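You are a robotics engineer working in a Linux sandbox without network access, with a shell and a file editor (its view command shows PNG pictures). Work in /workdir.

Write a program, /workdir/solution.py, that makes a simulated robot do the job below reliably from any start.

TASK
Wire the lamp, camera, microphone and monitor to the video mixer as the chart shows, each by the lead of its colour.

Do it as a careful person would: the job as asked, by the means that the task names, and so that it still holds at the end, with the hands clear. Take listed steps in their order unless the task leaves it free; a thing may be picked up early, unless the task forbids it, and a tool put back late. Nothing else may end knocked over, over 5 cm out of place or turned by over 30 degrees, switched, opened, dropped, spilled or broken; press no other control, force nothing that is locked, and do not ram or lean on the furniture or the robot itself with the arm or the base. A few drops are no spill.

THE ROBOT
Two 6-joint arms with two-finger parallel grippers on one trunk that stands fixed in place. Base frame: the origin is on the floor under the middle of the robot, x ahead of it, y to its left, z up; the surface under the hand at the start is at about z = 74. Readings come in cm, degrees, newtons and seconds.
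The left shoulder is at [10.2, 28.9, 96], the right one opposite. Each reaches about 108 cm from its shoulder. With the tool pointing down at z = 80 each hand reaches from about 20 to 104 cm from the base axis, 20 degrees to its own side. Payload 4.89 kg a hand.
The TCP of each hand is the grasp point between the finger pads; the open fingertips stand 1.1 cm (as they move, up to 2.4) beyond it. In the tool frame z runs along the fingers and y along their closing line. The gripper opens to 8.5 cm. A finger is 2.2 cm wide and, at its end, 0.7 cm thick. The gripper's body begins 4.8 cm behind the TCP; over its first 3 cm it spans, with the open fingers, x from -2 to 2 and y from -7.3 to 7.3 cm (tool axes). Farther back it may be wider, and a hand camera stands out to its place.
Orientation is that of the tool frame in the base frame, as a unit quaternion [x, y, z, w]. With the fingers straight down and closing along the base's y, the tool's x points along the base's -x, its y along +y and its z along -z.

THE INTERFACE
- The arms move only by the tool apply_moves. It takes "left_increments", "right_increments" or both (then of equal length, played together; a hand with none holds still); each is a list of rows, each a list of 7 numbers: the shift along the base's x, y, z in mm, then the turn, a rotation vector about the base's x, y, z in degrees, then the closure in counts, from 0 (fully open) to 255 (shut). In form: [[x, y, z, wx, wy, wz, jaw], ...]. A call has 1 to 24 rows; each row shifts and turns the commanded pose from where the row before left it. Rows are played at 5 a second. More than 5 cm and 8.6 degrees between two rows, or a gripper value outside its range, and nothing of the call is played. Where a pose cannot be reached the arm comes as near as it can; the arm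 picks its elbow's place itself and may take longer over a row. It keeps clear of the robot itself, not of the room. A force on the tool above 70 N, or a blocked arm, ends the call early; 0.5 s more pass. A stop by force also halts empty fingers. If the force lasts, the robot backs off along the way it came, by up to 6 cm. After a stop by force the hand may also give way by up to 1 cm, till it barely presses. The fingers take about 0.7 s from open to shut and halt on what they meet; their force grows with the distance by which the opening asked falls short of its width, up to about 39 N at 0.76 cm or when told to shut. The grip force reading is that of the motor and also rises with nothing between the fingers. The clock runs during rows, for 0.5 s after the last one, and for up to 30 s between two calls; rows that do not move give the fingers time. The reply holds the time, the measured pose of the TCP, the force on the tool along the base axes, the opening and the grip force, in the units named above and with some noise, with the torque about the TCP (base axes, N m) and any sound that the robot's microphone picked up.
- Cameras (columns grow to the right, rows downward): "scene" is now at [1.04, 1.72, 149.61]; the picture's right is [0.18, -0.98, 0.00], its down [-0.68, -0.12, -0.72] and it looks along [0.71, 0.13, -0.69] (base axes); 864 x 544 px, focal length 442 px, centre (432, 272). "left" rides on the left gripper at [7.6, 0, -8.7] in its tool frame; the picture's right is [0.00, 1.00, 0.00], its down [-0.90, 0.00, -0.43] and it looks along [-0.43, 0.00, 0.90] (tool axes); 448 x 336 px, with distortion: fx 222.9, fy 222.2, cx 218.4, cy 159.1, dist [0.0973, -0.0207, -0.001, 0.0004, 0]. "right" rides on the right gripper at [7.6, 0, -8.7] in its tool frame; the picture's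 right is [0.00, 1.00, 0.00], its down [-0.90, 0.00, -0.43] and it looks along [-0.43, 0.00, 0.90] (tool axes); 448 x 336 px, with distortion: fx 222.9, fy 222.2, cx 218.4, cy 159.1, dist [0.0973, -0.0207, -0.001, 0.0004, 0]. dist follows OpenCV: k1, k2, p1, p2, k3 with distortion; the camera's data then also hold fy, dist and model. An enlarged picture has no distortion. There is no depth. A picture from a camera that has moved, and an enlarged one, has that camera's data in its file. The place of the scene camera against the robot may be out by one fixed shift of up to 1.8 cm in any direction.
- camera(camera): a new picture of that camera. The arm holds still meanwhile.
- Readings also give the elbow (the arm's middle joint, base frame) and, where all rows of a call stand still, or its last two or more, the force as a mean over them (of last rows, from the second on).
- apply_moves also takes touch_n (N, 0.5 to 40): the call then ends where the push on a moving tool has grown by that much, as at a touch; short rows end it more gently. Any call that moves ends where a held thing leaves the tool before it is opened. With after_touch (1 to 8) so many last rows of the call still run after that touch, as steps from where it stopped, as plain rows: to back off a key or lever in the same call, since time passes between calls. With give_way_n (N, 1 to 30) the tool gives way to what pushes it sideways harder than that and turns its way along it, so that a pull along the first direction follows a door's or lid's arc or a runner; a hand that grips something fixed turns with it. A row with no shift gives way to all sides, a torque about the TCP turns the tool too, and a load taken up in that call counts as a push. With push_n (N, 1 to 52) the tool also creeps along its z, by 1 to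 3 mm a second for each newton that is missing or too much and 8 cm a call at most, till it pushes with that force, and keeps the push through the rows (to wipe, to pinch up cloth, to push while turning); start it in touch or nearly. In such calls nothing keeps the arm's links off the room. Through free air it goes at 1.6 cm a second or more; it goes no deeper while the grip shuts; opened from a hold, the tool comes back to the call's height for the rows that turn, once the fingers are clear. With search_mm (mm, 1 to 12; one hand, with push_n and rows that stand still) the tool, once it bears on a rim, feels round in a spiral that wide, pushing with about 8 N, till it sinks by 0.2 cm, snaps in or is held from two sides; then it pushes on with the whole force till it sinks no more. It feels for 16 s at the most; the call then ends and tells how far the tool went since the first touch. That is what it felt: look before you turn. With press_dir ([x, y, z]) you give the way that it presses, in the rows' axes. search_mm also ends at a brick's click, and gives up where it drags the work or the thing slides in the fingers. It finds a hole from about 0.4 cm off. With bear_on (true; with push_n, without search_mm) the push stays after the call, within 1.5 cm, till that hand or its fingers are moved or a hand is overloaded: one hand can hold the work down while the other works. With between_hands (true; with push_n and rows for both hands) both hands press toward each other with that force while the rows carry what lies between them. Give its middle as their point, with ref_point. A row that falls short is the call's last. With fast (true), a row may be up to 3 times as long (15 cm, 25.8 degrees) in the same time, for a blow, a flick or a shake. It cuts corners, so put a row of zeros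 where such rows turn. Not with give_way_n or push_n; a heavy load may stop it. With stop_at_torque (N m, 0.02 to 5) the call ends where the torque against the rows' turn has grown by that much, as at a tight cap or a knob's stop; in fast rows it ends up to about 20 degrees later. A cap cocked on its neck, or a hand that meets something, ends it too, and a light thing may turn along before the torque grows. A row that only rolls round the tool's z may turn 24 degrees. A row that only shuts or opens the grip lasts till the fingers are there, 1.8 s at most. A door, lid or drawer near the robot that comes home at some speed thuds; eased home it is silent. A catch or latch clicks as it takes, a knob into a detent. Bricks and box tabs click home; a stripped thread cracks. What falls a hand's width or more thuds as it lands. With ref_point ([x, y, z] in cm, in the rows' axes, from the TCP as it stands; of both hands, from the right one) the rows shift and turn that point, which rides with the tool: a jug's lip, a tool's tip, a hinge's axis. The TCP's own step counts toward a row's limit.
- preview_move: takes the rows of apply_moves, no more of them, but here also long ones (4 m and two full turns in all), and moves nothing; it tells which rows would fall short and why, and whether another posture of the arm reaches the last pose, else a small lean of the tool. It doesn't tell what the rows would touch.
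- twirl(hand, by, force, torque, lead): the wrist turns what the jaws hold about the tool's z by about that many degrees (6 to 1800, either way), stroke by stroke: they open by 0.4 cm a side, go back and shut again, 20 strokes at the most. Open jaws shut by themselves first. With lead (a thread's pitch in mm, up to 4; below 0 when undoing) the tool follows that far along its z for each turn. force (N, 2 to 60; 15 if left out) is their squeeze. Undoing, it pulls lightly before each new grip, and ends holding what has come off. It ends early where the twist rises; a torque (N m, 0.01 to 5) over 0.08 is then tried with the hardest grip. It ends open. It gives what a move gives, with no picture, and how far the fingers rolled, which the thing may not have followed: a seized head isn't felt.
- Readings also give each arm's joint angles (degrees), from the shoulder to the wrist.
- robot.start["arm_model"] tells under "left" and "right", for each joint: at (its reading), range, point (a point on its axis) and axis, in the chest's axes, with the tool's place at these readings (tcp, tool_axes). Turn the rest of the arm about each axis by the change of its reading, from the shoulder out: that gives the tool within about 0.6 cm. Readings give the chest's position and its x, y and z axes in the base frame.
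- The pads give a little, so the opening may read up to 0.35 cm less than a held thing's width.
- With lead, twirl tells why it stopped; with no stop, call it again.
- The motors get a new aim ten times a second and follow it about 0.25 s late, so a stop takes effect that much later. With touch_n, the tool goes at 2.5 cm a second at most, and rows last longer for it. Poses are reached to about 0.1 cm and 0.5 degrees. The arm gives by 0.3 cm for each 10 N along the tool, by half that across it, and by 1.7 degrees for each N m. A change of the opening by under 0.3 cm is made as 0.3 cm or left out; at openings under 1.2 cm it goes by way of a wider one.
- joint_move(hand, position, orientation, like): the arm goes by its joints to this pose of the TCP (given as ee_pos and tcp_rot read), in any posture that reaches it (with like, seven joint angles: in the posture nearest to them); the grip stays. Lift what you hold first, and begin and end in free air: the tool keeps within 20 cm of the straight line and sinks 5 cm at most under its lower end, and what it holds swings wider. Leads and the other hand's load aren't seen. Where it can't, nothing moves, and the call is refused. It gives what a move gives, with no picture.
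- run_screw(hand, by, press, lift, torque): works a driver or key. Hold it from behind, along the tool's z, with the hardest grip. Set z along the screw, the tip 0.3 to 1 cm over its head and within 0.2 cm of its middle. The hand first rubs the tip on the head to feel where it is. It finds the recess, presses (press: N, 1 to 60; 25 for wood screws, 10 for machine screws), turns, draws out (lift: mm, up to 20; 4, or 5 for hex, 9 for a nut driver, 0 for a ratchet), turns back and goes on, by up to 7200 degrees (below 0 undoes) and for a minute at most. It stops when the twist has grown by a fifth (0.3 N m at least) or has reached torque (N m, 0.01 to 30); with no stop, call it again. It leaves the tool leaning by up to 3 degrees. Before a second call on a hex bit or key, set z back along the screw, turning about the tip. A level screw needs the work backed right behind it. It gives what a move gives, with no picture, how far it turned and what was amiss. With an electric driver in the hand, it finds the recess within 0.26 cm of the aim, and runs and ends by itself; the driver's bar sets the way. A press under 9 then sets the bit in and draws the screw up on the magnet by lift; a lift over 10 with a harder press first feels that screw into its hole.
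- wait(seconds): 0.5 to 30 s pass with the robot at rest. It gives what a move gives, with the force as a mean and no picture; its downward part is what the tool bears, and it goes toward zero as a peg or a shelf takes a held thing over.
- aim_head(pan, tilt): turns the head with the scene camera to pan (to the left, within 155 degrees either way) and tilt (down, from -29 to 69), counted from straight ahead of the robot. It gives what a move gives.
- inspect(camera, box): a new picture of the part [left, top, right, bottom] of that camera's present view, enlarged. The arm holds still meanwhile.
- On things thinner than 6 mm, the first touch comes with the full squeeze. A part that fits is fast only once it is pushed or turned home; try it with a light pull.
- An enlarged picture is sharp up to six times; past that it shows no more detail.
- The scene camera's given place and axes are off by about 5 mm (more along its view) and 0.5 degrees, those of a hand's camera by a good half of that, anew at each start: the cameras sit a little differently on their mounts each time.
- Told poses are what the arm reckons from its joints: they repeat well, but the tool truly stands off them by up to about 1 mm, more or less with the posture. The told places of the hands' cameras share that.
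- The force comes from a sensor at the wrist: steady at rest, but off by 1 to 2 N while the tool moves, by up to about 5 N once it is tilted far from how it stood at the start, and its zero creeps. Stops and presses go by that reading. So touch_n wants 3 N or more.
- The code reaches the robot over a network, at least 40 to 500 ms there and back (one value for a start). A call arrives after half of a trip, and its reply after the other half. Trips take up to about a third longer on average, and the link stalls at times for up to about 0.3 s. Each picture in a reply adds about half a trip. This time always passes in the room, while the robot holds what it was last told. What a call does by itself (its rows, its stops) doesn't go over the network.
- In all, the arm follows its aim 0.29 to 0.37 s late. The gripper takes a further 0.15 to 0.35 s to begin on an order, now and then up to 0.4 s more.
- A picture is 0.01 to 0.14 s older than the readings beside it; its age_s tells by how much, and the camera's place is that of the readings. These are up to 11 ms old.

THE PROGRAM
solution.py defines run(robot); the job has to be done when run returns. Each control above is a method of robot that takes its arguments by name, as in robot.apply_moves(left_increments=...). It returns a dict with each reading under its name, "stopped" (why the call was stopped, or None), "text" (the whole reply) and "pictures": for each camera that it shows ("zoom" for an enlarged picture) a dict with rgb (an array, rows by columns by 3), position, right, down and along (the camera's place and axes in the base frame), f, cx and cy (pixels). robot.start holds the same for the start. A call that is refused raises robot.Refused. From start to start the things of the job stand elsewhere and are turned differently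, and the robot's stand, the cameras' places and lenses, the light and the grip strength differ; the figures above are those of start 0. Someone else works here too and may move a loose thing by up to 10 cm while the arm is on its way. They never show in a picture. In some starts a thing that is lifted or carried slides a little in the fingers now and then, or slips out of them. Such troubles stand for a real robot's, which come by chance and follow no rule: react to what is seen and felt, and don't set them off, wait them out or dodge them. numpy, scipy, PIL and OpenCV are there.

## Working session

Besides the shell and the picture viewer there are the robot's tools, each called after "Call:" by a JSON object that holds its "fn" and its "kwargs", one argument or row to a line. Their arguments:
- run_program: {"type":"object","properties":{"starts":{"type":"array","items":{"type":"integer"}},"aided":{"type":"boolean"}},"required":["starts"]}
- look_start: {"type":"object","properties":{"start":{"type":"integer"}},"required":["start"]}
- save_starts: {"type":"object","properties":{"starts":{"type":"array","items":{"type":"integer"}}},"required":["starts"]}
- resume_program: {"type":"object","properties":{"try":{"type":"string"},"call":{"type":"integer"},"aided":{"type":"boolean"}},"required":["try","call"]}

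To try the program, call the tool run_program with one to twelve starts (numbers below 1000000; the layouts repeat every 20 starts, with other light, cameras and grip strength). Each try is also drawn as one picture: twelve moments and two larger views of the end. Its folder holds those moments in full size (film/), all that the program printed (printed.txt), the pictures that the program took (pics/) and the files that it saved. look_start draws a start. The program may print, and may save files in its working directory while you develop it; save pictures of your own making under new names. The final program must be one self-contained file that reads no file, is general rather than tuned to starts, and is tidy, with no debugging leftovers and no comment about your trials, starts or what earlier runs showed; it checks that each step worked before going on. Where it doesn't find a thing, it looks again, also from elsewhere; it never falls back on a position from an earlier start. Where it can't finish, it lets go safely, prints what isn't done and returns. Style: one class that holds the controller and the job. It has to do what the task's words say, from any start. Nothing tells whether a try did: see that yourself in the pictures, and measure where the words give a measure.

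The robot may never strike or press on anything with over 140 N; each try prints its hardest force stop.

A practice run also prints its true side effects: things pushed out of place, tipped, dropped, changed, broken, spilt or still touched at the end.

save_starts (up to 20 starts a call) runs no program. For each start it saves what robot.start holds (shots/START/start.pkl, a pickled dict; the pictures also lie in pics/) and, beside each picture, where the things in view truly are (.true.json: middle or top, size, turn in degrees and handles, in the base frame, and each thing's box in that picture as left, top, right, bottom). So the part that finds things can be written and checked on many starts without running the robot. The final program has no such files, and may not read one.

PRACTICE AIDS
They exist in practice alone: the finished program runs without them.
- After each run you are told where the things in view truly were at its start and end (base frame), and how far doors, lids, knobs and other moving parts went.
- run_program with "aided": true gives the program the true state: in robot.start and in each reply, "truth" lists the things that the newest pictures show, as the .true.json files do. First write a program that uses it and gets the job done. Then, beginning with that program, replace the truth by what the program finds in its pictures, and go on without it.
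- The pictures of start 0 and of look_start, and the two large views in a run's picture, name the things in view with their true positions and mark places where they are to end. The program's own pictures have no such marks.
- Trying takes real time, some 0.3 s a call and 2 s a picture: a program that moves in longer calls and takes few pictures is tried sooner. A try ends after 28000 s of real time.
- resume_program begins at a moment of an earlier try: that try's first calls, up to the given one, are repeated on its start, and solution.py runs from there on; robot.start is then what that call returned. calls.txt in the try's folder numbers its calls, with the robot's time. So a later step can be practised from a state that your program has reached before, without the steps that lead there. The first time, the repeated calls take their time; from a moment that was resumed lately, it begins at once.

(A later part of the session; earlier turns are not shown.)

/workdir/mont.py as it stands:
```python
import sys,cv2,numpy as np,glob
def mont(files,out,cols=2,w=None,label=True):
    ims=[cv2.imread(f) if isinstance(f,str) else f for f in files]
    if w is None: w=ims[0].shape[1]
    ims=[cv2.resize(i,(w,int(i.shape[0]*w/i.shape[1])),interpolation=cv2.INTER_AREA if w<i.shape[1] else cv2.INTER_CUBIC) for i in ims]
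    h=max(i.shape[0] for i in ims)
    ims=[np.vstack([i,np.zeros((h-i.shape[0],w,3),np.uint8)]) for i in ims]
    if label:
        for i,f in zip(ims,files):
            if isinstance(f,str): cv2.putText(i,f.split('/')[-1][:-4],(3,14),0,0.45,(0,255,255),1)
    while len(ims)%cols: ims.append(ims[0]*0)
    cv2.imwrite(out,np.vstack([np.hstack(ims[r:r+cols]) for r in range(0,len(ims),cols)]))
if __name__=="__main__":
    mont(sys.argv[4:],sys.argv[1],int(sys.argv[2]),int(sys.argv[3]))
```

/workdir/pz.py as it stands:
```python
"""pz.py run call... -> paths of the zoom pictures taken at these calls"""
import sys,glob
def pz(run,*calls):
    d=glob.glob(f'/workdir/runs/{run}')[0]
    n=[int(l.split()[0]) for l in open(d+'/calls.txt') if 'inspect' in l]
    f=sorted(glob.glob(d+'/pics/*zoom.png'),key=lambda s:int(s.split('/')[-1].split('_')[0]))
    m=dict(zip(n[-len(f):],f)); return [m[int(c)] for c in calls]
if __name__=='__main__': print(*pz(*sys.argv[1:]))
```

```bash
cd /workdir && cat src/c_solids.py src/e_arm.py src/e_cable.py src/d_kit.py
```

```text
# ---------------------------------------------------------------- outlines of plugs and fingers

COLOURS = ("red", "blue", "yellow", "green")
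BODY_LENGTH, BODY_THICKNESS, SLEEVE_LENGTH = 3.0, 1.2, 1.0


def ramp(values, low, high):
    return np.clip((values - low) / (high - low), 0, 1)


def colour_map(rgb, colour, *more):
    """From 0 to 1, how much each pixel has a lead's colour, or one of several."""
    if more:
        return np.maximum(colour_map(rgb, colour), colour_map(rgb, *more))
    r, g, b = np.moveaxis(rgb, -1, 0)
    if colour == "yellow":
        main = np.minimum(r, g)
        return np.maximum(ramp((main - b - np.abs(r - g)) / (main + 30), 0.15, 0.34),
                          ramp((main - b - np.maximum(g - r, 0)) / (main + 15), 0.44, 0.6))
    main, *rest = {"red": (r, g, b), "green": (g, r, b), "blue": (b, r, g)}[colour]
    low = {"red": 0.28, "green": 0.05, "blue": 0.12}[colour]
    glare = ramp(main, 215, 245)
    return ramp((main - np.maximum(*rest)) / (main + 30), low, low + 0.24 - 0.13 * glare)


def wood_map(rgb):
    """Which pixels show the table's top, washed out or not."""
    r, g, b = np.moveaxis(rgb, -1, 0)
    warmth = (r - b) / (r + 30) + 0.15 * ramp(g, 200, 230)
    return np.float32((warmth > 0.2) & (warmth < 0.55) & (g > 0.6 * r) & (r > 0.5 * np.percentile(r, 80)))


def rounded_box(size, radius):
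    around = np.array([heading(a) * np.cos(e) + UP * np.sin(e)
                       for a in (0, 30, 60, 90) for e in np.radians((0, 30, 60))] + [UP])
    corner = np.asarray(size) / 2 - radius + radius * around
    return np.vstack([corner * signs for signs in product((-1, 1), repeat=3)])


def plug_solids(width, tip_size):
    """A plug's body, sleeve and metal tip about the body's middle, with the tip toward x."""
    sleeve = [(-BODY_LENGTH / 2 - back, *heading(a)[:2] * radius)
              for back, radius in ((0, 0.4), (SLEEVE_LENGTH, 0.26)) for a in range(0, 360, 30)]
    return (rounded_box((BODY_LENGTH, width, BODY_THICKNESS), 0.2 if width > 2 else 0.3), np.array(sleeve),
            rounded_box(tip_size, 0.05) + ((BODY_LENGTH + tip_size[0]) / 2, 0, 0))


def pad_solids(opening):
    """The two pads of the open gripper in the tool frame."""
    shape = [(side * (0.6 + 0.5 * np.cos(a)), 0.65 + 0.5 * np.sin(a))
             for side in (-1, 1) for a in np.radians(range(0, 91, 15))] + [(-1.1, -2.6), (1.1, -2.6)]
    return [np.array([(x, side * (opening / 2 + y), z) for x, z in shape for y in (0, 0.68)]) for side in (-1, 1)]


def outline(view, solid):
    """Points along a convex solid's outline in the picture, their outward normals, and its length."""
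    pixels = project(view, solid)
    hull = pixels[cv2.convexHull(pixels.astype(np.float32), returnPoints=False)[:, 0]]
    edges = np.roll(hull, -1, axis=0) - hull
    sizes = length(edges) + 1e-9
    ends = np.cumsum(sizes)
    along = (np.arange(160) + 0.5) * ends[-1] / 160
    k = np.searchsorted(ends, along)
    ways = edges[k] / sizes[k, None]
    return hull[k] + ways * (along - ends[k] + sizes[k])[:, None], ways[:, ::-1] * (1, -1), ends[-1]


def edge_contrast(view, image, gap, solids, cover=None):
    """How much higher the image is just inside the solids' outlines than outside; cover should be low inside."""
    lines = [outline(view, solid) for solid in solids]
    whole, total = sum(size for _, _, size in lines), 0.0
    if cover is not None:
        rim, out, size = outline(view, cover)
        total += size * np.mean(sample(image, rim + gap * out) - sample(image, rim - gap * out))
    for points, normals, size in lines:
        steps = sample(image, points - gap * normals) - sample(image, points + gap * normals)
        if cover is not None:
            beyond = np.max(points @ out[::4].T - np.sum(rim * out, axis=1)[::4], axis=1)
            steps = steps * np.clip(beyond / 3, 0, 1)
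        total += size * np.mean(steps)
    return total / whole


def fit_outline(views, maps, solids, start, steps, blurs):
    """Moves solids(parameters, view), from coarse to fine, onto the edges in each view's map."""
    def contrast(images, blur, p):
        return np.mean([edge_contrast(view, image, blur, *solids(p, view)) for view, image in zip(views, images)])

    for blur in blurs:
        images = [cv2.GaussianBlur(image, (0, 0), 0.7 * blur) for image in maps]
        start, score = climb(partial(contrast, images, blur), start, np.asarray(steps) * blur / blurs[0])
    return start, score


def plug_axes(pose):
    """A plug's pose is its body's middle, the bearing of its tip and how far the tip dips."""
    return about_z(pose[3]) @ about_y(pose[4])


def fit_plug(views, colours, kind, pose, steps, blurs):
    """Refines a plug's pose, and tells how well it fits."""
    def solids(p, view):
        axes = plug_axes(p)
        body, sleeve, tip = (solid @ axes.T + p[:3] for solid in kind.solids)
        return (body, sleeve), tip if (view.position - p[:3]) @ axes[:, 0] > BODY_LENGTH / 2 else None

    return fit_outline(views, [colour_map(v.rgb, *colours) for v in views], solids, pose, steps, blurs)


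def fit_mount(views, opening):
    """The turn and shift that bring the pads to where they show in tool-frame views over different ground."""
    signs = [np.dstack([view.rgb[..., 0] - 0.7 * view.rgb[..., 2], view.rgb[..., 0]]) for view in views]
    wood = [np.min(sign / np.percentile(sign, 70, axis=(0, 1)), axis=2) for sign in signs]
    finger = cv2.morphologyEx(1 - ramp(np.max(wood, axis=0), 0.31, 0.93), cv2.MORPH_CLOSE, disc(25))
    view = views[0]
    pads = pad_solids(opening)

    def turn(p):
        return Rotation.from_rotvec(unit(view.position) * p[3], degrees=True).as_matrix()

    best, score = fit_outline([view], [finger], lambda p, _: ([pad @ turn(p).T + p[:3] for pad in pads],),
                              np.zeros(4), (0.25, 0.25, 0.25, 1.0), (10, 4, 1.5))
    return turn(best), best[:3], score


# ---------------------------------------------------------------- the arms
# A hand's pose is (x, y, z, yaw, lean, spin): the fingers point down, swung toward yaw by lean.
# Without spin the hand's camera is on the side away from yaw. Yaw and spin count on past a full turn.

SIDES = {"left": 1, "right": -1}
OTHER = {"left": "right", "right": "left"}
PARKED = {"left": np.array([38.0, 58, 103, 0, 0, 0]), "right": np.array([38.0, -56, 103, 0, 0, 0])}
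FULL_OPENING, PAD_REACH, PAD_HALF_WIDTH = 8.5, 2.4, 1.1
STIFFNESS, OVER_CABLES = 33.0, 0.55

# A grip on a lying plug: the hand's camera is toward the tip or the cable, its body leans toward the cable,
# the fingers end floor above the table and are turned off the plug's line by skew. Roll is for plugging in.
Grip = namedtuple("Grip", "hand toward_tip lean floor skew roll", defaults=(0.15, 0, 0))


def tool_axes(pose):
    return about_z(pose[3]) @ about_y(-pose[4]) @ about_z(pose[5]) @ np.diag([-1.0, 1, -1])


def shifted(pose, shift):
    return np.concatenate([pose[:3] + shift, pose[3:]])


def rolled(pose, angle):
    """The pose, turned about the level line along its yaw."""
    axes = Rotation.from_rotvec(heading(pose[3]) * angle, degrees=True).as_matrix() @ tool_axes(pose)
    side = np.copysign(1, pose[4])
    yaw, lean = pose[3] + wrap(bearing(side * axes[:, 2]) - pose[3]), side * np.degrees(np.arccos(-axes[2, 2]))
    return np.array([*pose[:3], yaw, lean, -bearing(side * axes[2] * (-1, 1, 1))])


def pivoted(pose, point, turned):
    """The pose, swung about a point till it has the angles of turned."""
    return np.append(point + tool_axes(turned) @ tool_axes(pose).T @ (pose[:3] - point), turned[3:])


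def twisted(pose, socket, inward, angle):
    """The pose, turned about the line that leads into a socket."""
    return pivoted(pose, socket, rolled(pose, angle) if angle and not inward[2] else pose + (0, 0, 0, angle, 0, 0))


def jaw_counts(opening):
    return int(np.clip(round(253 - opening * 253 / FULL_OPENING), 0, 255)) if opening else 255


def stepped(poses, shift, turn):
    """The way from the first pose through the others, in steps of at most shift and turn."""
    for a, b in zip(poses, poses[1:]):
        yaw, lean, spin = (b - a)[3:]
        swing = abs(yaw + spin) + abs(spin) * np.radians(max(abs(a[4]), abs(b[4])))
        count = max(1, int(np.ceil(max(length((b - a)[:3]) / shift, np.hypot(swing, lean) / turn))))
        yield from (a + (b - a) * (k + 1) / count for k in range(count))


@lru_cache(maxsize=None)
def hand_balls(opening):
    """Balls (x, y, z, radius) in the tool frame that cover the hand; the first four are the fingertips."""
    half = opening / 2
    tips = [(x, side * (half + 0.3), 1.85 - half ** 2 / 14, 0.58) for x in (-0.55, 0.55) for side in (-1, 1)]
    sided = [(0, half + 0.6, -0.2, 1.1), (0, half + 1.0, -2.2, 1.7), (0, 3 + half / 2, -4.8, 2.1),
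             *((x, 5.4 + half / 5, -6.3 - half / 2, 1.1) for x in (-0.6, 0.6)), (0, 3, -8, 2.3), (8.1, 1.1, -9.8, 2.4)]
    middle = [(0, 0, -6.5, 2.2), (-4.2, 0, -10, 2.2), *((0, 0, -z, 4.3) for z in (12, 16, 20)),
              (0, 0, -24, 5), (0, 0, -27, 4.5)]
    return np.array(tips + middle + sided + [(x, -y, z, r) for x, y, z, r in sided], float)


def arm_balls(hand, pose, opening):
    """Balls that cover the hand and forearm at a pose, and the wrist's roll; None where it is out of reach."""
    side, axes = SIDES[hand], tool_axes(pose)
    shoulder, wrist = np.array([6.0, 42.0 * side, 96.0]), pose[:3] - 24.21 * axes[:, 2]
    spread = length((wrist - shoulder)[:2])
    if spread < 22:
        return None
    ahead = heading(bearing(wrist - shoulder) + side * np.degrees(np.arcsin(13.39 / spread)))
    across = np.cross(UP, ahead)
    if abs(axes[:, 2] @ across) > 0.9:
        return None
    link = unit(np.cross(axes[:, 2], across))
    knuckle = wrist - 10 * link + 12.7 * side * across
    out, rise = (knuckle - shoulder) @ ahead, (knuckle - shoulder)[2]
    span = np.hypot(out, rise)
    if not 22 < span < 80.8:
        return None
    raised = np.arctan2(rise, out) + np.arccos((span ** 2 + 42.5 ** 2 - 39.2 ** 2) / (2 * span * 42.5))
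    elbow = shoulder + 42.5 * (np.cos(raised) * ahead + np.sin(raised) * UP)
    links = np.vstack([knuckle + np.outer((-12.7, -6.3, 0, 4.5), side * across), np.linspace(knuckle, elbow, 7)[1:]])
    radii = (5.6, 5.8, 6.4, 6.4, 6.0, 5.6, 5.6, 5.6, 5.6, 5.6)
    balls = hand_balls(opening).copy()
    balls[:, :3] = balls[:, :3] @ axes.T + pose[:3]
    roll = np.degrees(np.arctan2(-axes[:, 0] @ np.cross(link, axes[:, 2]), -axes[:, 0] @ link))
    return np.vstack([balls, np.column_stack([links, radii])]), roll


def unwound(hand, pose):
    """The same pose with its yaw counted so that the wrist stays within its range."""
    straight = bearing(pose[:2] - (6, 42 * SIDES[hand])) + 12 * SIDES[hand]
    arm = arm_balls(hand, pose, 0)
    turns = round((pose[3] + pose[5] - straight - (arm[1] if arm else 0)) / 360)
    return pose - (0, 0, 0, 360 * turns, 0, 0)


def box_gap(balls, pose, boxes):
    local = ((balls[:, :3] - pose[:3]) @ about_z(pose[3]))[:, None]
    outside = np.maximum(np.maximum(boxes[:, 0] - local, local - boxes[:, 1]), 0)
    return np.min(length(outside) - balls[:, 3:])


def ball_gap(some, others):
    return np.min(length(some[:, None, :3] - others[:, :3]) - some[:, 3:] - others[:, 3])


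def grip_play(grip):
    """By how much the fingers must open wider than the plug."""
    return 0.8 + 4.5 * np.sin(np.radians(grip.skew)) ** 2


def grip_pose(grip, plug, table):
    """The hand's pose with its fingertips on the middle of a plug."""
    yaw, lean = plug[3] + grip.skew, grip.lean - plug[4]
    c, s = np.cos(np.radians(lean)), np.sin(np.radians(lean))
    place = plug[:3] - PAD_REACH * s * heading(yaw)
    height = max(table, plug[2] - 0.8) + grip.floor + PAD_REACH * c + PAD_HALF_WIDTH * abs(s)
    if grip.toward_tip:
        yaw, lean = yaw + 180, -lean
    pose = unwound(grip.hand, np.array([*place[:2], height, yaw, lean, 0]))
    arm = arm_balls(grip.hand, pose, 0)
    if arm:
        pose[3] -= 1.1 * (arm[1] - np.clip(arm[1], -171, 171))
    return pose


def fingertip(pose, direction):
    """From the TCP, the part of the shut fingers that lies farthest in a direction."""
    points = np.vstack([pad[pad[:, 2] > 0] for pad in pad_solids(0)]) + (0, 0, PAD_REACH - 1.15)
    points = points @ tool_axes(pose).T
    reach = points @ unit(direction)
    return points[reach > reach.max() - 0.05].mean(axis=0)


# ---------------------------------------------------------------- cables
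# A cable is a row of points on the table, up to 1 cm apart, from the middle of one plug to that of the other.

LEAD_LENGTH = 41


def completed(trace, end):
    """A cable from as much of it as could be followed and the place of its other end."""
    points = np.vstack([trace, end[:2]])
    along = np.append(0, np.cumsum(length(np.diff(points, axis=0))))
    return np.column_stack([np.interp(np.linspace(0, along[-1], LEAD_LENGTH + 1), along, row) for row in points.T])


def drawn(cable, place):
    """How a cable will lie once its first point has been drawn to a place."""
    points = (cable @ (1, 1j)).tolist()
    link = abs(points[1] - points[0])
    for first in np.linspace(points[0], complex(*place[:2]), 4)[1:].tolist():
        points[0] = first
        for k in range(1, len(points)):
            step = points[k] - points[k - 1]
            points[k] = points[k - 1] + step / max(1, abs(step) / max(1, link))
    return np.column_stack([np.real(points), np.imag(points)])


def snag(end, place):
    """How badly a loose end, taken to a place, would hook a lead that lies across its cable."""
    if end.covered is None:
        return 0
    crossing = np.append(end.cable[min(end.covered + 2, LEAD_LENGTH)], end.plug[2])
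    turn = abs(wrap(bearing(place[:3] - crossing) - bearing(end.plug[:3] - crossing)))
    return ramp(length(place[:3] - crossing) - end.covered, -16, -2) * (1 + 5 * ramp(turn, 50, 110))

# ---------------------------------------------------------------- the kit

def describe_plug(width, tip_size, socket):
    solids = plug_solids(width, tip_size)
    boxes = np.array([(solid.min(axis=0), solid.max(axis=0)) for solid in solids])
    return Record(width=width, tip=tip_size[0], solids=solids, boxes=boxes, socket=socket)


FLAT = describe_plug(2.1, (0.9, 1.4, 0.45), ("slot", (1.61, 0.65)))
BARREL = describe_plug(1.2, (1.0, 0.55, 0.55), ("ring", 0.74))
JACK = describe_plug(1.2, (1.4, 0.35, 0.35), ("ring", 0.54))


def socket_mark(plug, right=0.0):
    return plug.socket[0], right, 0.0, plug.socket[1]


def port_label(word, right):
    return label(word, right, -2.32, 1.1, 3.52)


def describe_device(word, title, plug, depth, width, lever, *tops):
    return Record(word=word, title=title, plug=plug, slope=90, ink=1, height=3.0, cell=0.13,
                  tipping=np.array([lever, (0.5, 0, 0), (1.5, 0, 0.6)]),
                  marks=(label(word, -0.02, 2.12, 1.52, 8.0), socket_mark(plug)),
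                  boxes=np.array([((0, -width / 2, -3), (depth, width / 2, 3.2)), *tops]))


# A thing's frame has x pointing into it and its origin in the socket (the mixer's middle one), at height
# over the table. Boxes are (low, high) corners, the base first. Tipping gives the place, the press and the
# stroke with which a fingertip rocks the thing onto its rear feet.
DEVICES = (
    describe_device("LAMP", "LAMP", BARREL, 11, 8, (4.5, 0, 16.0), ((4.3, -5, 3.2), (7.0, 5, 17.5))),
    describe_device("CAMERA", "CAMERA", FLAT, 12, 10, (2.5, -1.1, 10.0),
                    ((2.5, -4, 3.2), (7, 1.8, 11.2)), ((4.6, 2, 3.2), (7, 5.6, 12)),
                    ((6, -5.6, 3.2), (11.4, 5.6, 13))),
    describe_device("MIC", "MICROPHONE", JACK, 11, 8, (3.45, 0, 14.5), ((3.45, -2.1, 3.2), (7.55, 2.1, 17))),
    describe_device("MONITOR", "MONITOR", FLAT, 11, 10, (4.65, 0, 13.8), ((4.65, -7.5, 3.2), (6.4, 7.5, 15))),
)
PORT_PLACES = (-8.0, -4.0, 0.0, 4.0, 8.0)
MIXER = Record(word="MIXER", slope=0, ink=1, height=4.8, cell=0.25,
               tipping=np.array([(8.85, 0, 0), (0.2, 0, -2.4), (1.2, 0, -0.15)]),
               marks=tuple(("block", right, 4.97, (2.43, 2.25)) for right in PORT_PLACES),
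               boxes=np.array([((-3.7, -10.5, -4.8), (9.3, 10.5, 0))]))
CHART_PLACES = (-14.25, -4.75, 4.75, 14.25)
CHART = Record(word="CHART", slope=78, ink=-1, height=23.5, cell=0.25,
               marks=tuple(("block", right, 0.0, (8.3, 4.55)) for right in CHART_PLACES),
               boxes=np.array([((-5, -21, -23.5), (8, 21, -11)), ((-2.4, -21, -11), (8, 21, 8))]))
```

```bash
cd /workdir && grep inspect runs/067_start491/calls.txt | awk '($1>345 && $1<360) || ($1>870 && $1<885){printf "%s ", $1}'; grep inspect runs/067_start486/calls.txt | awk '($1>480 && $1<560){printf "%s ", $1}'; python mont.py my/a.png 4 480 $(python pz.py 067_start491 353 355 357 881) $(python pz.py 067_start486 488 490 492 517 549 558); ls runs/067_start486/film
```

```text
347 353 355 357 871 877 879 881 482 488 490 492 509 510 511 513 515 517 519 520 521 523 525 539 541 542 543 545 547 549 552 553 554 556 558 00_0s.png
01_40s.png
02_97s.png
03_138s.png
04_211s.png
05_363s.png
06_508s.png
07_780s.png
08_919s.png
09_1081s.png
10_1330s.png
11_1546s.png
```

View /workdir/my/a.png

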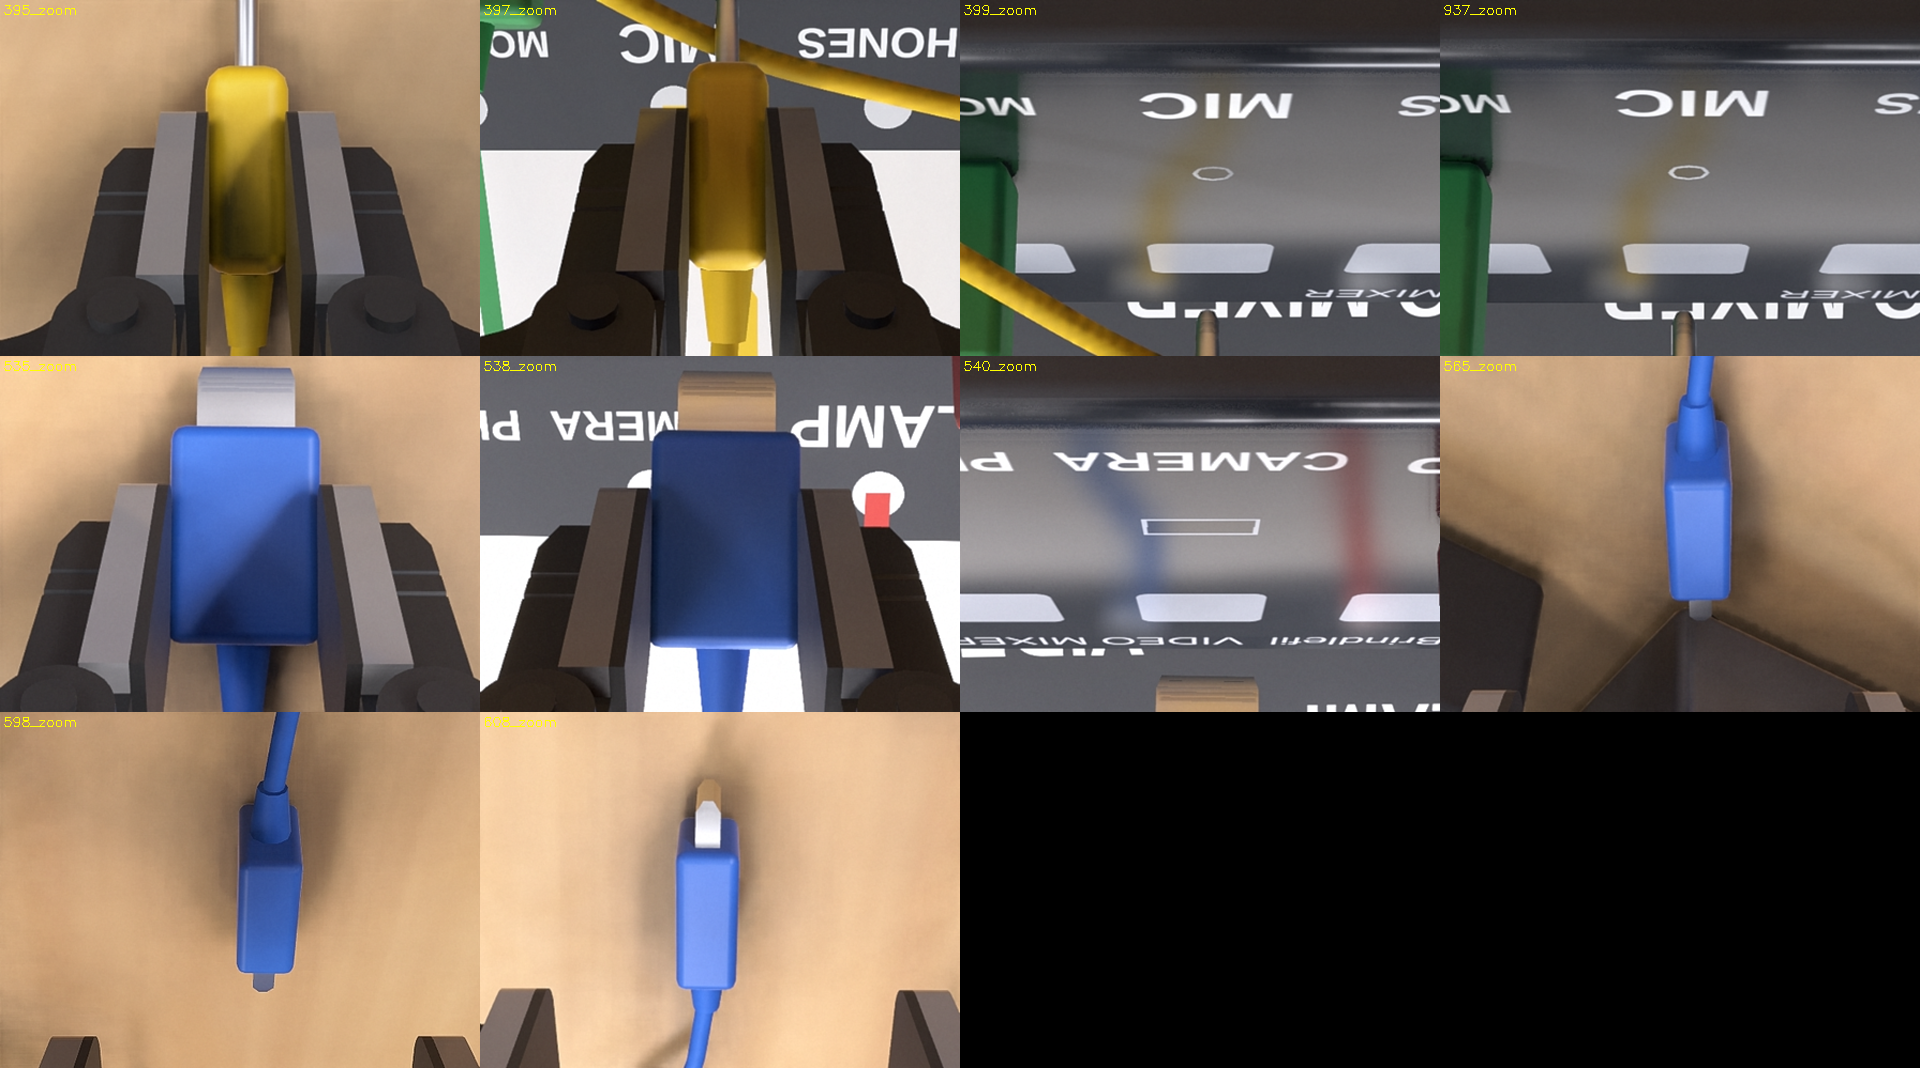

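```bash
cd /workdir && cat > /tmp/sn.py <<'EOF'
import glob,re,numpy as np
for f in sorted(glob.glob('runs/*/log.txt')):
    L=open(f).read().splitlines(); step=''
    for i,l in enumerate(L):
        if ' STEP ' in l: step=l
        if ' snap ' in l and 'SOUND' not in l:
            d=[float(a) for a,b in re.findall(r'(-?\d+\.\d+):(-?\d+)',l)]
            if len(d)>2 and np.diff(d)[-2:].max()<0.22:
                print(f[5:-8],' '.join(step.split()[3:6]),l[:150])
EOF
python /tmp/sn.py; ls runs/038_start415 | grep -v -E 'sv_|state_'; grep -n -B2 -A3 'np.diff(depths)' src_044/g_act.py
```

```text
022_start327 connect MONITOR False 163 t290 snap 0.24:9 0.41:11 0.49:15 0.71:14 0.87:16 [-16.5 -0.4 3.5] [-0 -0.04 -0.19]
024_start352 connect CAMERA False 137 t292 snap 0.33:4 0.48:7 0.57:10 0.80:14 0.91:15 0.94:20 [-20.3 1.9 5.5] [0 0.03 -0.08]
025_start372 connect CAMERA False 195 t410 snap 0.28:6 0.43:9 0.53:13 0.72:14 0.86:17 [-16.5 1.1 3.9] [0 0.02 -0.05]
025_start376 connect MIC True 273 t495 snap 0.41:2 0.49:4 0.82:3 0.87:6 0.91:8 0.99:11 1.08:13 1.21:13 1.34:15 [-1.9 1 14.9] [-0.09 0.06 0]
031_start392 connect CAMERA False 218 t431 snap 0.40:3 0.55:6 0.69:9 0.79:13 0.99:14 1.11:16 [-16.2 1.8 4.5] [0 0.05 -0.16]
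031_start396 connect MIC True 296 t515 snap 0.28:4 0.43:6 0.80:4 0.84:7 0.91:9 0.99:12 1.06:14 1.20:15 1.23:19 1.35:19 [-2.1 1.9 18.9] [0.04 0.03 0]
038_start415 connect MIC True 450 t898 snap 0.23:5 0.47:4 0.60:6 0.89:5 0.97:8 1.01:10 1.10:13 1.15:15 1.33:16 1.35:20 1.46:21 [-0.6 -1.2 20.7] [0.06 0.06 0]
046_start451 connect MONITOR False 269 t536 snap 0.27:9 0.44:11 0.54:14 0.71:15 0.82:19 1.00:23 [-23 -2.3 8.8] [-0 0.03 -0.37]
067_start491 connect MIC True 425 t729 snap 0.38:4 0.44:6 0.72:6 0.73:9 0.75:12 0.84:15 0.92:17 0.97:20 1.05:22 1.21:22 1.26:26 1.32:29 [-0.9 0.2 29.1] [-0.11 0.15 0]
067_start491 connect MIC True 468 t784 snap 0.33:4 0.48:6 0.79:5 0.83:8 0.90:10 0.99:12 1.04:15 1.18:16 1.32:18 [-0.6 -0.1 17.6] [-0 0.1 0]
067_start491 connect MIC True 578 t958 snap 0.40:4 0.48:6 0.79:5 0.85:7 0.90:9 0.99:12 1.15:14 1.19:16 1.28:19 [0.2 0.3 18.9] [0 0.16 0]
067_start491 connect MIC True 637 t1027 snap 0.38:4 0.47:6 0.75:4 0.76:9 0.83:11 0.89:12 0.99:15 1.04:18 1.21:19 1.34:20 [0.2 0.2 20.2] [-0.06 0.14 0]
calls.txt
film
film.png
log.txt
moves.txt
pics
printed.txt
solution.py
208-            if any("snap" in sound for sound in self.sounds):
209-                self.note('snap', *trace, felt, aside)  #DEV
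210:                if inward[2] and np.diff(depths)[-2:].max() < 0.22:
211-                    return False
212-                self.move(hand, shifted(self.aim[hand], -inward * max(0, push - 2) / STIFFNESS), pressing=True)
213-                return True
```

```bash
cd /workdir && cat > /tmp/sn2.py <<'EOF'
import glob,re,numpy as np
for f in sorted(glob.glob('runs/0[2-6]*/log.txt')):
    if int(f[5:8])<24: continue
    L=open(f).read().splitlines(); step=''; out=None
    for i,l in enumerate(L):
        if ' STEP ' in l:
            step=l; first=True
        if 'connect MIC True' in step:
            if ' tension' in l: ten=l.split()[-1]
            if (' snap ' in l or ' miss ' in l) and 'SOUND' not in l and first:
                d=re.findall(r'(-?\d+\.\d+):(-?\d+)',l)
                if float(d[-1][0])<0.5: continue
                first=False
                p=re.findall(r'\[(.*?)\]',step)[0].split()
                print(f[5:8],f[14:-8],*[round(float(x)) for x in (p[0],p[1],p[3])],re.findall(r'<(\w)',step)[0],'S' if ' snap ' in l else 'MISS',max(int(b) for a,b in d),d[-2][0],d[-1][0],end=' | ')
EOF
python /tmp/sn2.py; for r in 025_start376:273 031_start396:296; do echo; awk -v n=${r#*:} '$1>=n-25 && $1<=n+60' runs/${r%:*}/log.txt | grep -E 'STEP|seated|SOUND|press|tension' | cut -c1-140; cat runs/${r%:*}/printed.txt | tail -3; done
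```

```text
024 327 64 -12 186 r S 14 1.10 1.54 | 024 340 72 19 168 l S 14 0.96 1.40 | 024 345 58 -1 47 r S 14 1.00 1.39 | 024 346 54 12 180 l S 14 1.06 1.45 | 024 348 58 -7 187 r MISS 30 0.94 0.98 | 024 352 61 -7 185 r S 12 1.12 1.54 | 024 357 62 -1 83 r S 14 0.95 1.37 | 025 362 70 11 208 l S 14 1.04 1.45 | 025 365 58 -2 45 r S 14 1.03 1.44 | 025 366 53 15 158 l S 14 1.03 1.46 | 025 371 61 -9 176 l S 12 0.92 1.34 | 025 372 61 -7 142 r S 14 1.05 1.42 | 025 373 64 -8 309 r S 14 1.02 1.42 | 025 375 63 -19 128 r S 14 1.02 1.42 | 025 376 65 14 149 l S 15 1.21 1.34 | 025 378 60 1 161 r MISS 27 0.99 1.01 | 025 379 65 -2 143 r S 23 1.06 1.40 | 030 381 60 -10 302 r S 15 1.08 1.48 | 031 383 61 -14 182 r MISS 29 0.82 0.83 | 031 384 60 18 177 l S 14 1.07 1.48 | 031 386 57 15 153 l S 12 0.99 1.44 | 031 388 53 6 224 r S 14 1.02 1.41 | 031 389 63 -12 189 r S 19 1.02 1.46 | 031 390 61 5 218 l S 14 1.06 1.44 | 031 392 59 -8 125 r S 12 0.96 1.40 | 031 396 65 14 147 l MISS 28 1.27 1.30 | 038 406 62 22 111 l S 14 1.06 1.46 | 038 408 61 11 137 l S 14 1.09 1.47 | 038 411 60 -13 78 r S 15 1.00 1.40 | 038 412 61 -7 143 r S 12 1.10 1.50 | 038 414 56 -7 76 r S 12 0.89 1.33 | 038 415 60 7 192 l S 21 1.35 1.46 | 038 417 61 -22 283 r S 11 0.90 1.33 | 038 418 58 -18 184 r S 12 0.94 1.41 | 044 387 53 -1 207 l S 11 0.98 1.43 | 044 417 61 -1 42 l S 17 1.04 1.43 | 044 420 68 5 183 r S 13 1.01 1.42 | 044 421 58 -10 267 r S 14 1.01 1.41 | 044 422 68 10 150 l S 14 1.01 1.42 | 044 423 57 3 83 l S 13 1.11 1.41 | 044 424 61 14 197 l S 12 0.97 1.42 | 044 425 64 -11 226 r S 12 0.85 1.28 | 044 429 62 -3 151 r S 12 0.89 1.32 | 044 430 61 7 210 l S 12 1.00 1.40 | 044 433 58 -22 186 r S 18 1.03 1.45 | 044 436 61 -1 180 r S 18 1.09 1.43 | 046 440 73 5 185 l S 13 1.02 1.46 | 046 444 60 -29 300 r S 15 1.12 1.49 | 046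 446 57 12 174 l S 14 1.05 1.46 | 046 447 53 -1 207 r S 13 0.98 1.42 | 046 448 56 -20 286 r S 14 1.23 1.64 | 046 451 64 -2 150 r S 13 0.90 1.33 | 046 452 59 8 101 l S 12 1.01 1.45 | 046 454 58 -6 89 r S 12 0.91 1.35 | 046 455 59 17 115 l S 12 0.99 1.46 | 046 457 61 -2 42 r S 16 1.01 1.41 | 046 458 60 6 216 l S 13 1.00 1.40 | 046 459 62 8 169 l S 14 1.05 1.46 | 062 460 73 5 185 l S 13 0.98 1.39 | 062 461 60 -9 306 r S 13 1.02 1.45 | 062 464 64 -1 230 r S 14 1.04 1.42 | 062 466 59 12 139 l S 12 1.00 1.44 | 062 468 55 -7 272 r S 13 1.10 1.49 | 062 471 62 2 57 r S 14 1.01 1.40 | 062 472 61 -7 144 r S 14 1.10 1.48 | 062 474 57 -12 273 r S 13 1.03 1.41 | 062 475 61 -1 180 r S 14 1.08 1.46 | 062 477 61 -2 43 r S 13 1.07 1.47 | 062 478 64 12 171 l S 12 1.00 1.42 | 067 467 59 0 106 l S 14 1.04 1.41 | 067 480 73 5 185 l MISS 28 0.79 0.79 | 067 484 56 -20 280 r S 13 0.97 1.37 | 067 486 58 -21 279 r S 14 1.05 1.46 | 067 487 53 -1 200 r S 15 1.07 1.46 | 067 488 64 9 210 l S 19 0.97 1.38 | 067 491 60 7 116 l MISS 27 1.23 1.25 | 067 491 57 7 128 l S 19 1.19 1.28 | 067 491 59 9 105 l MISS 30 1.25 1.29 | 067 491 57 3 187 l S 11 0.94 1.38 | 067 492 62 -8 145 r S 14 1.09 1.50 | 067 494 56 -6 77 r S 13 0.92 1.32 | 067 495 61 9 188 l S 15 1.03 1.42 | 067 497 61 -2 42 r S 14 1.05 1.44 | 067 498 61 12 175 l MISS 27 0.91 0.94 | 
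250 t460 STEP connect MIC True [65.08 13.5 74.65 148.91 0] <left True 34 0.15 0 0>
279 t505 STEP connect CAMERA True [62.3 8.48 74.65 212.19 0] <left True 34 0.15 0 0>
LAMP lead: the red plug does not show clearly
All four leads are plugged in.

297 t516 SOUND left heard: pop [82.58 1.74 83.43 -2.43 55.96 0]
314 t537 STEP connect CAMERA True [62.43 8.51 74.62 211.34 0] <left True 34 0.15 0 0>
All four leads are plugged in.
```

```bash
cd /workdir && awk '($1>=526 && $1<=540) || ($1>=560 && $1<=573) || ($1>=596 && $1<=604)|| ($1>=618 && $1<=626)|| ($1>=652 && $1<=660)|| ($1>=751 && $1<=761) || ($1>=775 && $1<=786)|| ($1>=822 && $1<=832)' runs/067_start486/moves.txt | cut -c1-120; grep -cE 'does not show|closed to 1\.[12]' runs/0{38,44,46,62,67}_*/log.txt | grep -v ':0'
```

```text
526 l [71 16.1 79.7 -143.3 -35 0] dev [0.02 -0.01 0] [-0.2 0.1 -0.2] F [-1 -0 2]
527 l [71 16.1 77.2 -143.3 -35 0] dev [-0.01 0.05 0.01] [-0.1 -0.4 -0] F [-0 0 1]
528 l [71 16.1 77.2 -143.3 -35 0] dev [-0.01 0.04 0.01] [-0.1 -0.4 -0] F [-0 0 1]
529 l [71 16.1 77.2 -143.3 -35 0] dev [-0.01 0.04 0.01] [-0.1 -0.4 -0] F [-0 0 1]
530 l [71 16.1 77.2 -143.3 -35 0] dev [-0.01 0.04 0.03] [-0 -0.4 -0.2] F [-0 0 2]
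531 l [71 16.1 79 -143.3 -35 0] dev [-0.01 -0.06 -0.03] [-0.1 0 0.4] F [-0 0 0]
532 l [62.4 25 79 -40 -35 0] dev [0.02 0.06 -0.02] [-0 0.5 0.1] F [-0 0 0]
533 l [62.4 25 79 -87.6 -58.2 64.3] dev [0.03 0.01 0.04] [0.2 -0.2 -0.5] F [0 -0 0]
534 l [62.4 25 78.1 -87.6 -58.2 64.3] dev [0.01 0.01 -0.02] [0.1 -0.2 0] F [0 -0 0]
535 l [62.4 25 78.1 -87.6 -58.2 64.3] dev [0.02 0.01 -0.02] [-0.1 0.2 0] F [0 -0 1]
536 l [62.4 25 79.6 -87.6 -58.2 64.3] dev [-0.06 -0.01 -0.02] [0.1 -0.2 0] F [0 0 0]
537 l [62.4 25 79.6 -87.6 -58.2 64.3] dev [-0.06 -0.01 -0.02] [0.1 -0.2 0] F [0 0 0]
538 l [62.4 25 83.1 -87.6 -58.2 64.3] dev [0 -0.01 -0.01] [-0.1 0.2 -0.1] F [0 0 0]
540 l [38 58 103 0 0 0] dev [0.06 0.05 -0.06] [-0.1 0 0.2] F [-1 -0 -0]
560 l [65.1 27.7 77.1 -86.6 0 0] dev [-0.01 -0.01 -0.03] [0.2 -0.2 0.1] F [-0 0 1]
561 l [65.1 27.7 77.1 -86.6 0 0] dev [-0.01 -0.01 -0.03] [0.2 -0.2 0.1] F [-0 0 1]
562 l [65.1 27.7 77.1 -86.6 0 0] dev [-0.01 -0.01 -0.02] [0.2 -0.2 0.1] F [-0 0 1]
563 l [65.1 27.7 77.1 -86.6 0 0] dev [-0.01 -0.01 -0.03] [0.2 -0.2 0.1] F [-0 0 1]
564 l [65.1 27.7 78.9 -86.6 0 0] dev [0 -0.02 -0.07] [-0.1 0.4 -0.4] F [-1 -0 0]
565 l [61.3 30.9 78.9 -40 0 0] dev [-0.05 0.03 0.07] [0.1 -0.3 0.1] F [-0 -1 1]
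566 l [61.3 30.9 78.9 50 50 -90] dev [0.07 0 0.02] [0.1 0 0] F [-0 0 1]
567 l [61.3 30.9 77.9 50 50 -90] dev [-0.04 -0.02 -0] [0.1 0 0] F [0 0 1]
568 l [61.3 30.9 77.9 50 50 -90] dev [-0.04 -0.02 -0] [0.2 0.1 -0.1] F [0 0 1]
569 l [61.3 30.9 79.4 50 50 -90] dev [-0.04 0.01 -0.02] [-0.5 -0.1 -0.1] F [-0 0 0]
570 l [61.3 30.9 79.4 50 50 -90] dev [-0.03 0.01 -0.02] [-0.4 -0.2 -0] F [-0 0 -0]
571 l [61.3 30.9 82.9 50 50 -90] dev [0.03 0.03 -0.03] [0.2 0.1 -0.1] F [-0 0 0]
573 l [38 58 103 0 0 0] dev [0.08 -0.06 -0.08] [-0.1 0.2 0.1] F [-1 -0 0]
596 l [65.3 32 78.9 -84.1 0 0] dev [-0.01 -0 -0.05] [0.1 0.1 -0.1] F [-1 0 -0]
597 l [57.8 29.2 78.9 20 0 0] dev [-0.04 -0.06 0.02] [0.1 -0.3 0.1] F [0 0 0]
598 l [57.8 29.2 78.9 110 50 -90] dev [0.01 -0.01 -0] [0.1 0.1 0.2] F [1 -0 0]
599 l [57.8 29.2 77.9 110 50 -90] dev [0.03 -0.01 0.02] [0 0.1 -0.3] F [0 0 1]
600 l [57.8 29.2 77.9 110 50 -90] dev [0.02 -0.01 0.01] [0 0.1 -0.3] F [1 1 1]
601 l [57.8 29.2 79.4 110 50 -90] dev [-0.01 0 -0.03] [-0 0.1 0.2] F [0 0 0]
602 l [57.8 29.2 79.4 110 50 -90] dev [0 0 -0.03] [-0 0.1 0.2] F [0 0 0]
603 l [57.8 29.2 82.9 110 50 -90] dev [0.01 0 0.04] [0 -0 0.2] F [0 0 -0]
618 l [65.3 31 78.9 -93.5 0 0] dev [-0.03 -0.02 -0.04] [-0.2 0.3 0] F [-0 0 0]
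619 l [60.6 29.3 78.9 20 0 0] dev [0.1 0.03 -0.01] [0.1 0 -0.4] F [-0 1 0]
620 l [60.6 29.3 78.9 -70 50 90] dev [-0.07 -0.01 0.06] [-0.2 0.3 0.1] F [-3 0 -0]
621 l [60.6 29.3 77.9 -70 50 90] dev [0.01 -0.05 -0.07] [0.1 -0.2 -0.1] F [-2 0 0]
622 l [60.6 29.3 77.9 -70 50 90] dev [0.01 -0.05 -0.08] [0.1 -0.2 -0.1] F [-2 0 0]
623 l [60.6 29.3 79.4 -70 50 90] dev [0.01 -0.03 -0] [-0 0.3 0] F [-2 1 -0]
624 l [60.6 29.3 79.4 -70 50 90] dev [0.02 -0.04 -0] [-0 0.3 0] F [-3 0 -0]
625 l [60.6 29.3 82.9 -70 50 90] dev [-0.04 0.04 0.06] [0.2 -0.2 0] F [-3 1 -0]
652 l [62.1 27.4 78.9 -28.5 0 0] dev [0.02 -0.01 0.07] [-0.1 0.1 0.3] F [-0 0 -0]
653 l [57.1 27.4 78.9 0 0 0] dev [0.02 -0.02 -0.04] [-0.2 0.5 -0.1] F [0 0 0]
654 l [57.1 27.4 78.9 90 50 -90] dev [0.02 -0.01 -0] [0.2 -0.2 -0.4] F [1 0 0]
655 l [57.1 27.4 77.9 90 50 -90] dev [0.02 -0.03 -0] [0.2 -0.2 0.1] F [0 -1 1]
656 l [57.1 27.4 77.9 90 50 -90] dev [0.01 -0.03 -0] [0.2 -0.2 0.1] F [0 -0 1]
657 l [57.1 27.4 79.4 90 50 -90] dev [-0.02 0.1 -0] [0.1 0.2 0.1] F [0 0 0]
658 l [57.1 27.4 79.4 90 50 -90] dev [0 0.1 0.02] [-0.2 0.1 0] F [1 -0 0]
659 l [57.1 27.4 82.9 90 50 -90] dev [-0.07 -0.06 -0.01] [-0.3 0.1 0] F [1 -0 0]
751 l [58.3 25.4 77.1 -160.9 0 0] dev [0.04 -0.03 -0] [0 -0.2 0.1] F [-1 -0 0]
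752 l [58.3 25.4 78.9 -160.9 0 0] dev [-0.02 0.07 -0.01] [0 -0.2 0.1] F [-0 -0 -0]
753 l [57.4 30.3 78.9 -80 0 0] dev [0.02 -0.02 0.01] [-0.3 -0.4 -0.2] F [-0 -1 0]
754 l [57.4 30.3 78.9 10 50 -90] dev [-0.02 0.04 -0.01] [0.1 0.3 0] F [-0 -0 0]
755 l [57.4 30.3 77.9 10 50 -90] dev [-0.01 -0.05 -0] [-0.1 -0.2 -0.1] F [-0 -0 0]
756 l [57.4 30.3 77.9 10 50 -90] dev [-0.01 -0.05 -0] [-0.1 -0.2 -0.1] F [-1 -0 0]
757 l [57.4 30.3 79.4 10 50 -90] dev [-0.01 0.05 -0] [0.3 -0.1 -0] F [-0 0 0]
758 l [57.4 30.3 79.4 10 50 -90] dev [-0.01 0.04 0.01] [0.3 -0.1 -0] F [-0 -0 0]
759 l [57.4 30.3 82.9 10 50 -90] dev [-0 -0.05 0.05] [-0.2 0.3 0] F [-1 -0 0]
775 r [59.1 29.4 77.3 20 20 0] dev [-0.01 0.06 0.04] [-0.1 -0.1 0.3] F [0 1 1]
776 r [59.1 29.4 79.1 20 20 0] dev [0 -0.03 -0.02] [-0.1 -0.1 -0.1] F [0 0 -0]
777 r [54.7 27.5 79.1 20 20 0] dev [-0.02 -0.06 0.06] [0.3 0.5 -0.2] F [1 1 0]
778 r [54.7 27.5 79.1 84.6 52.8 -74] dev [0.06 0.03 0.02] [-0 -0.4 -0] F [3 0 0]
779 r [54.7 27.5 78.1 84.6 52.8 -74] dev [-0.06 0.01 -0.07] [-0.1 -0 -0.1] F [3 -1 1]
780 r [54.7 27.5 78.1 84.6 52.8 -74] dev [-0.06 -0 -0.07] [-0.1 -0 -0.1] F [3 -0 1]
781 r [54.7 27.5 79.6 84.6 52.8 -74] dev [0.04 -0 -0.07] [0.2 0.1 0.2] F [3 -0 0]
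782 r [54.7 27.5 79.6 84.6 52.8 -74] dev [-0 0.01 0.02] [0.1 0.1 0.2] F [3 -0 3]
783 r [54.7 27.5 83.1 84.6 52.8 -74] dev [-0.01 -0.02 -0.06] [0.2 0.1 0.2] F [3 -0 0]
786 r [38 -56 103 0 0 0] dev [0.04 -0.07 -0.06] [-0.2 0 0] F [0 1 -1]
822 l [57.1 28.7 78.9 6.2 0 0] dev [-0.01 0.03 -0.01] [0 0 -0.1] F [-1 -0 -1]
823 l [59 17.8 78.9 100 0 0] dev [0 0.05 0.03] [0.1 0.2 0.1] F [-0 0 0]
824 l [59 17.8 78.9 10 50 90] dev [0.02 -0.02 -0.05] [0.1 -0.2 0.2] F [-1 -0 0]
825 l [59 17.8 77.9 10 50 90] dev [0.02 -0.01 0.01] [-0 -0.2 -0.3] F [-0 -0 0]
826 l [59 17.8 77.9 10 50 90] dev [0.01 -0.01 0.01] [-0 -0.2 -0.3] F [-0 -0 0]
827 l [59 17.8 79.4 10 50 90] dev [0.03 -0.03 -0.01] [-0.3 0.3 0.2] F [-1 -1 0]
828 l [59 17.8 79.4 10 50 90] dev [0.01 -0.04 0.04] [-0.3 0.3 0.2] F [-0 -1 2]
829 l [59 17.8 82.9 10 50 90] dev [-0.01 0.03 -0.03] [0.4 -0 0.2] F [-0 0 -0]
832 l [38 58 103 0 0 0] dev [0.03 0.01 0.06] [-0.1 0.2 0.2] F [0 -1 -1]
runs/038_start417/log.txt:8
runs/044_start420/log.txt:1
runs/046_start440/log.txt:1
runs/046_start447/log.txt:1
runs/046_start459/log.txt:1
runs/062_start467/log.txt:2
runs/062_start472/log.txt:1
runs/067_start486/log.txt:11
```

```bash
cd /workdir && python mont.py my/a.png 4 495 runs/067_start486/sv_0{576,608,630,664,708,765,789,835}.jpg
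```

```text
(no output)
```

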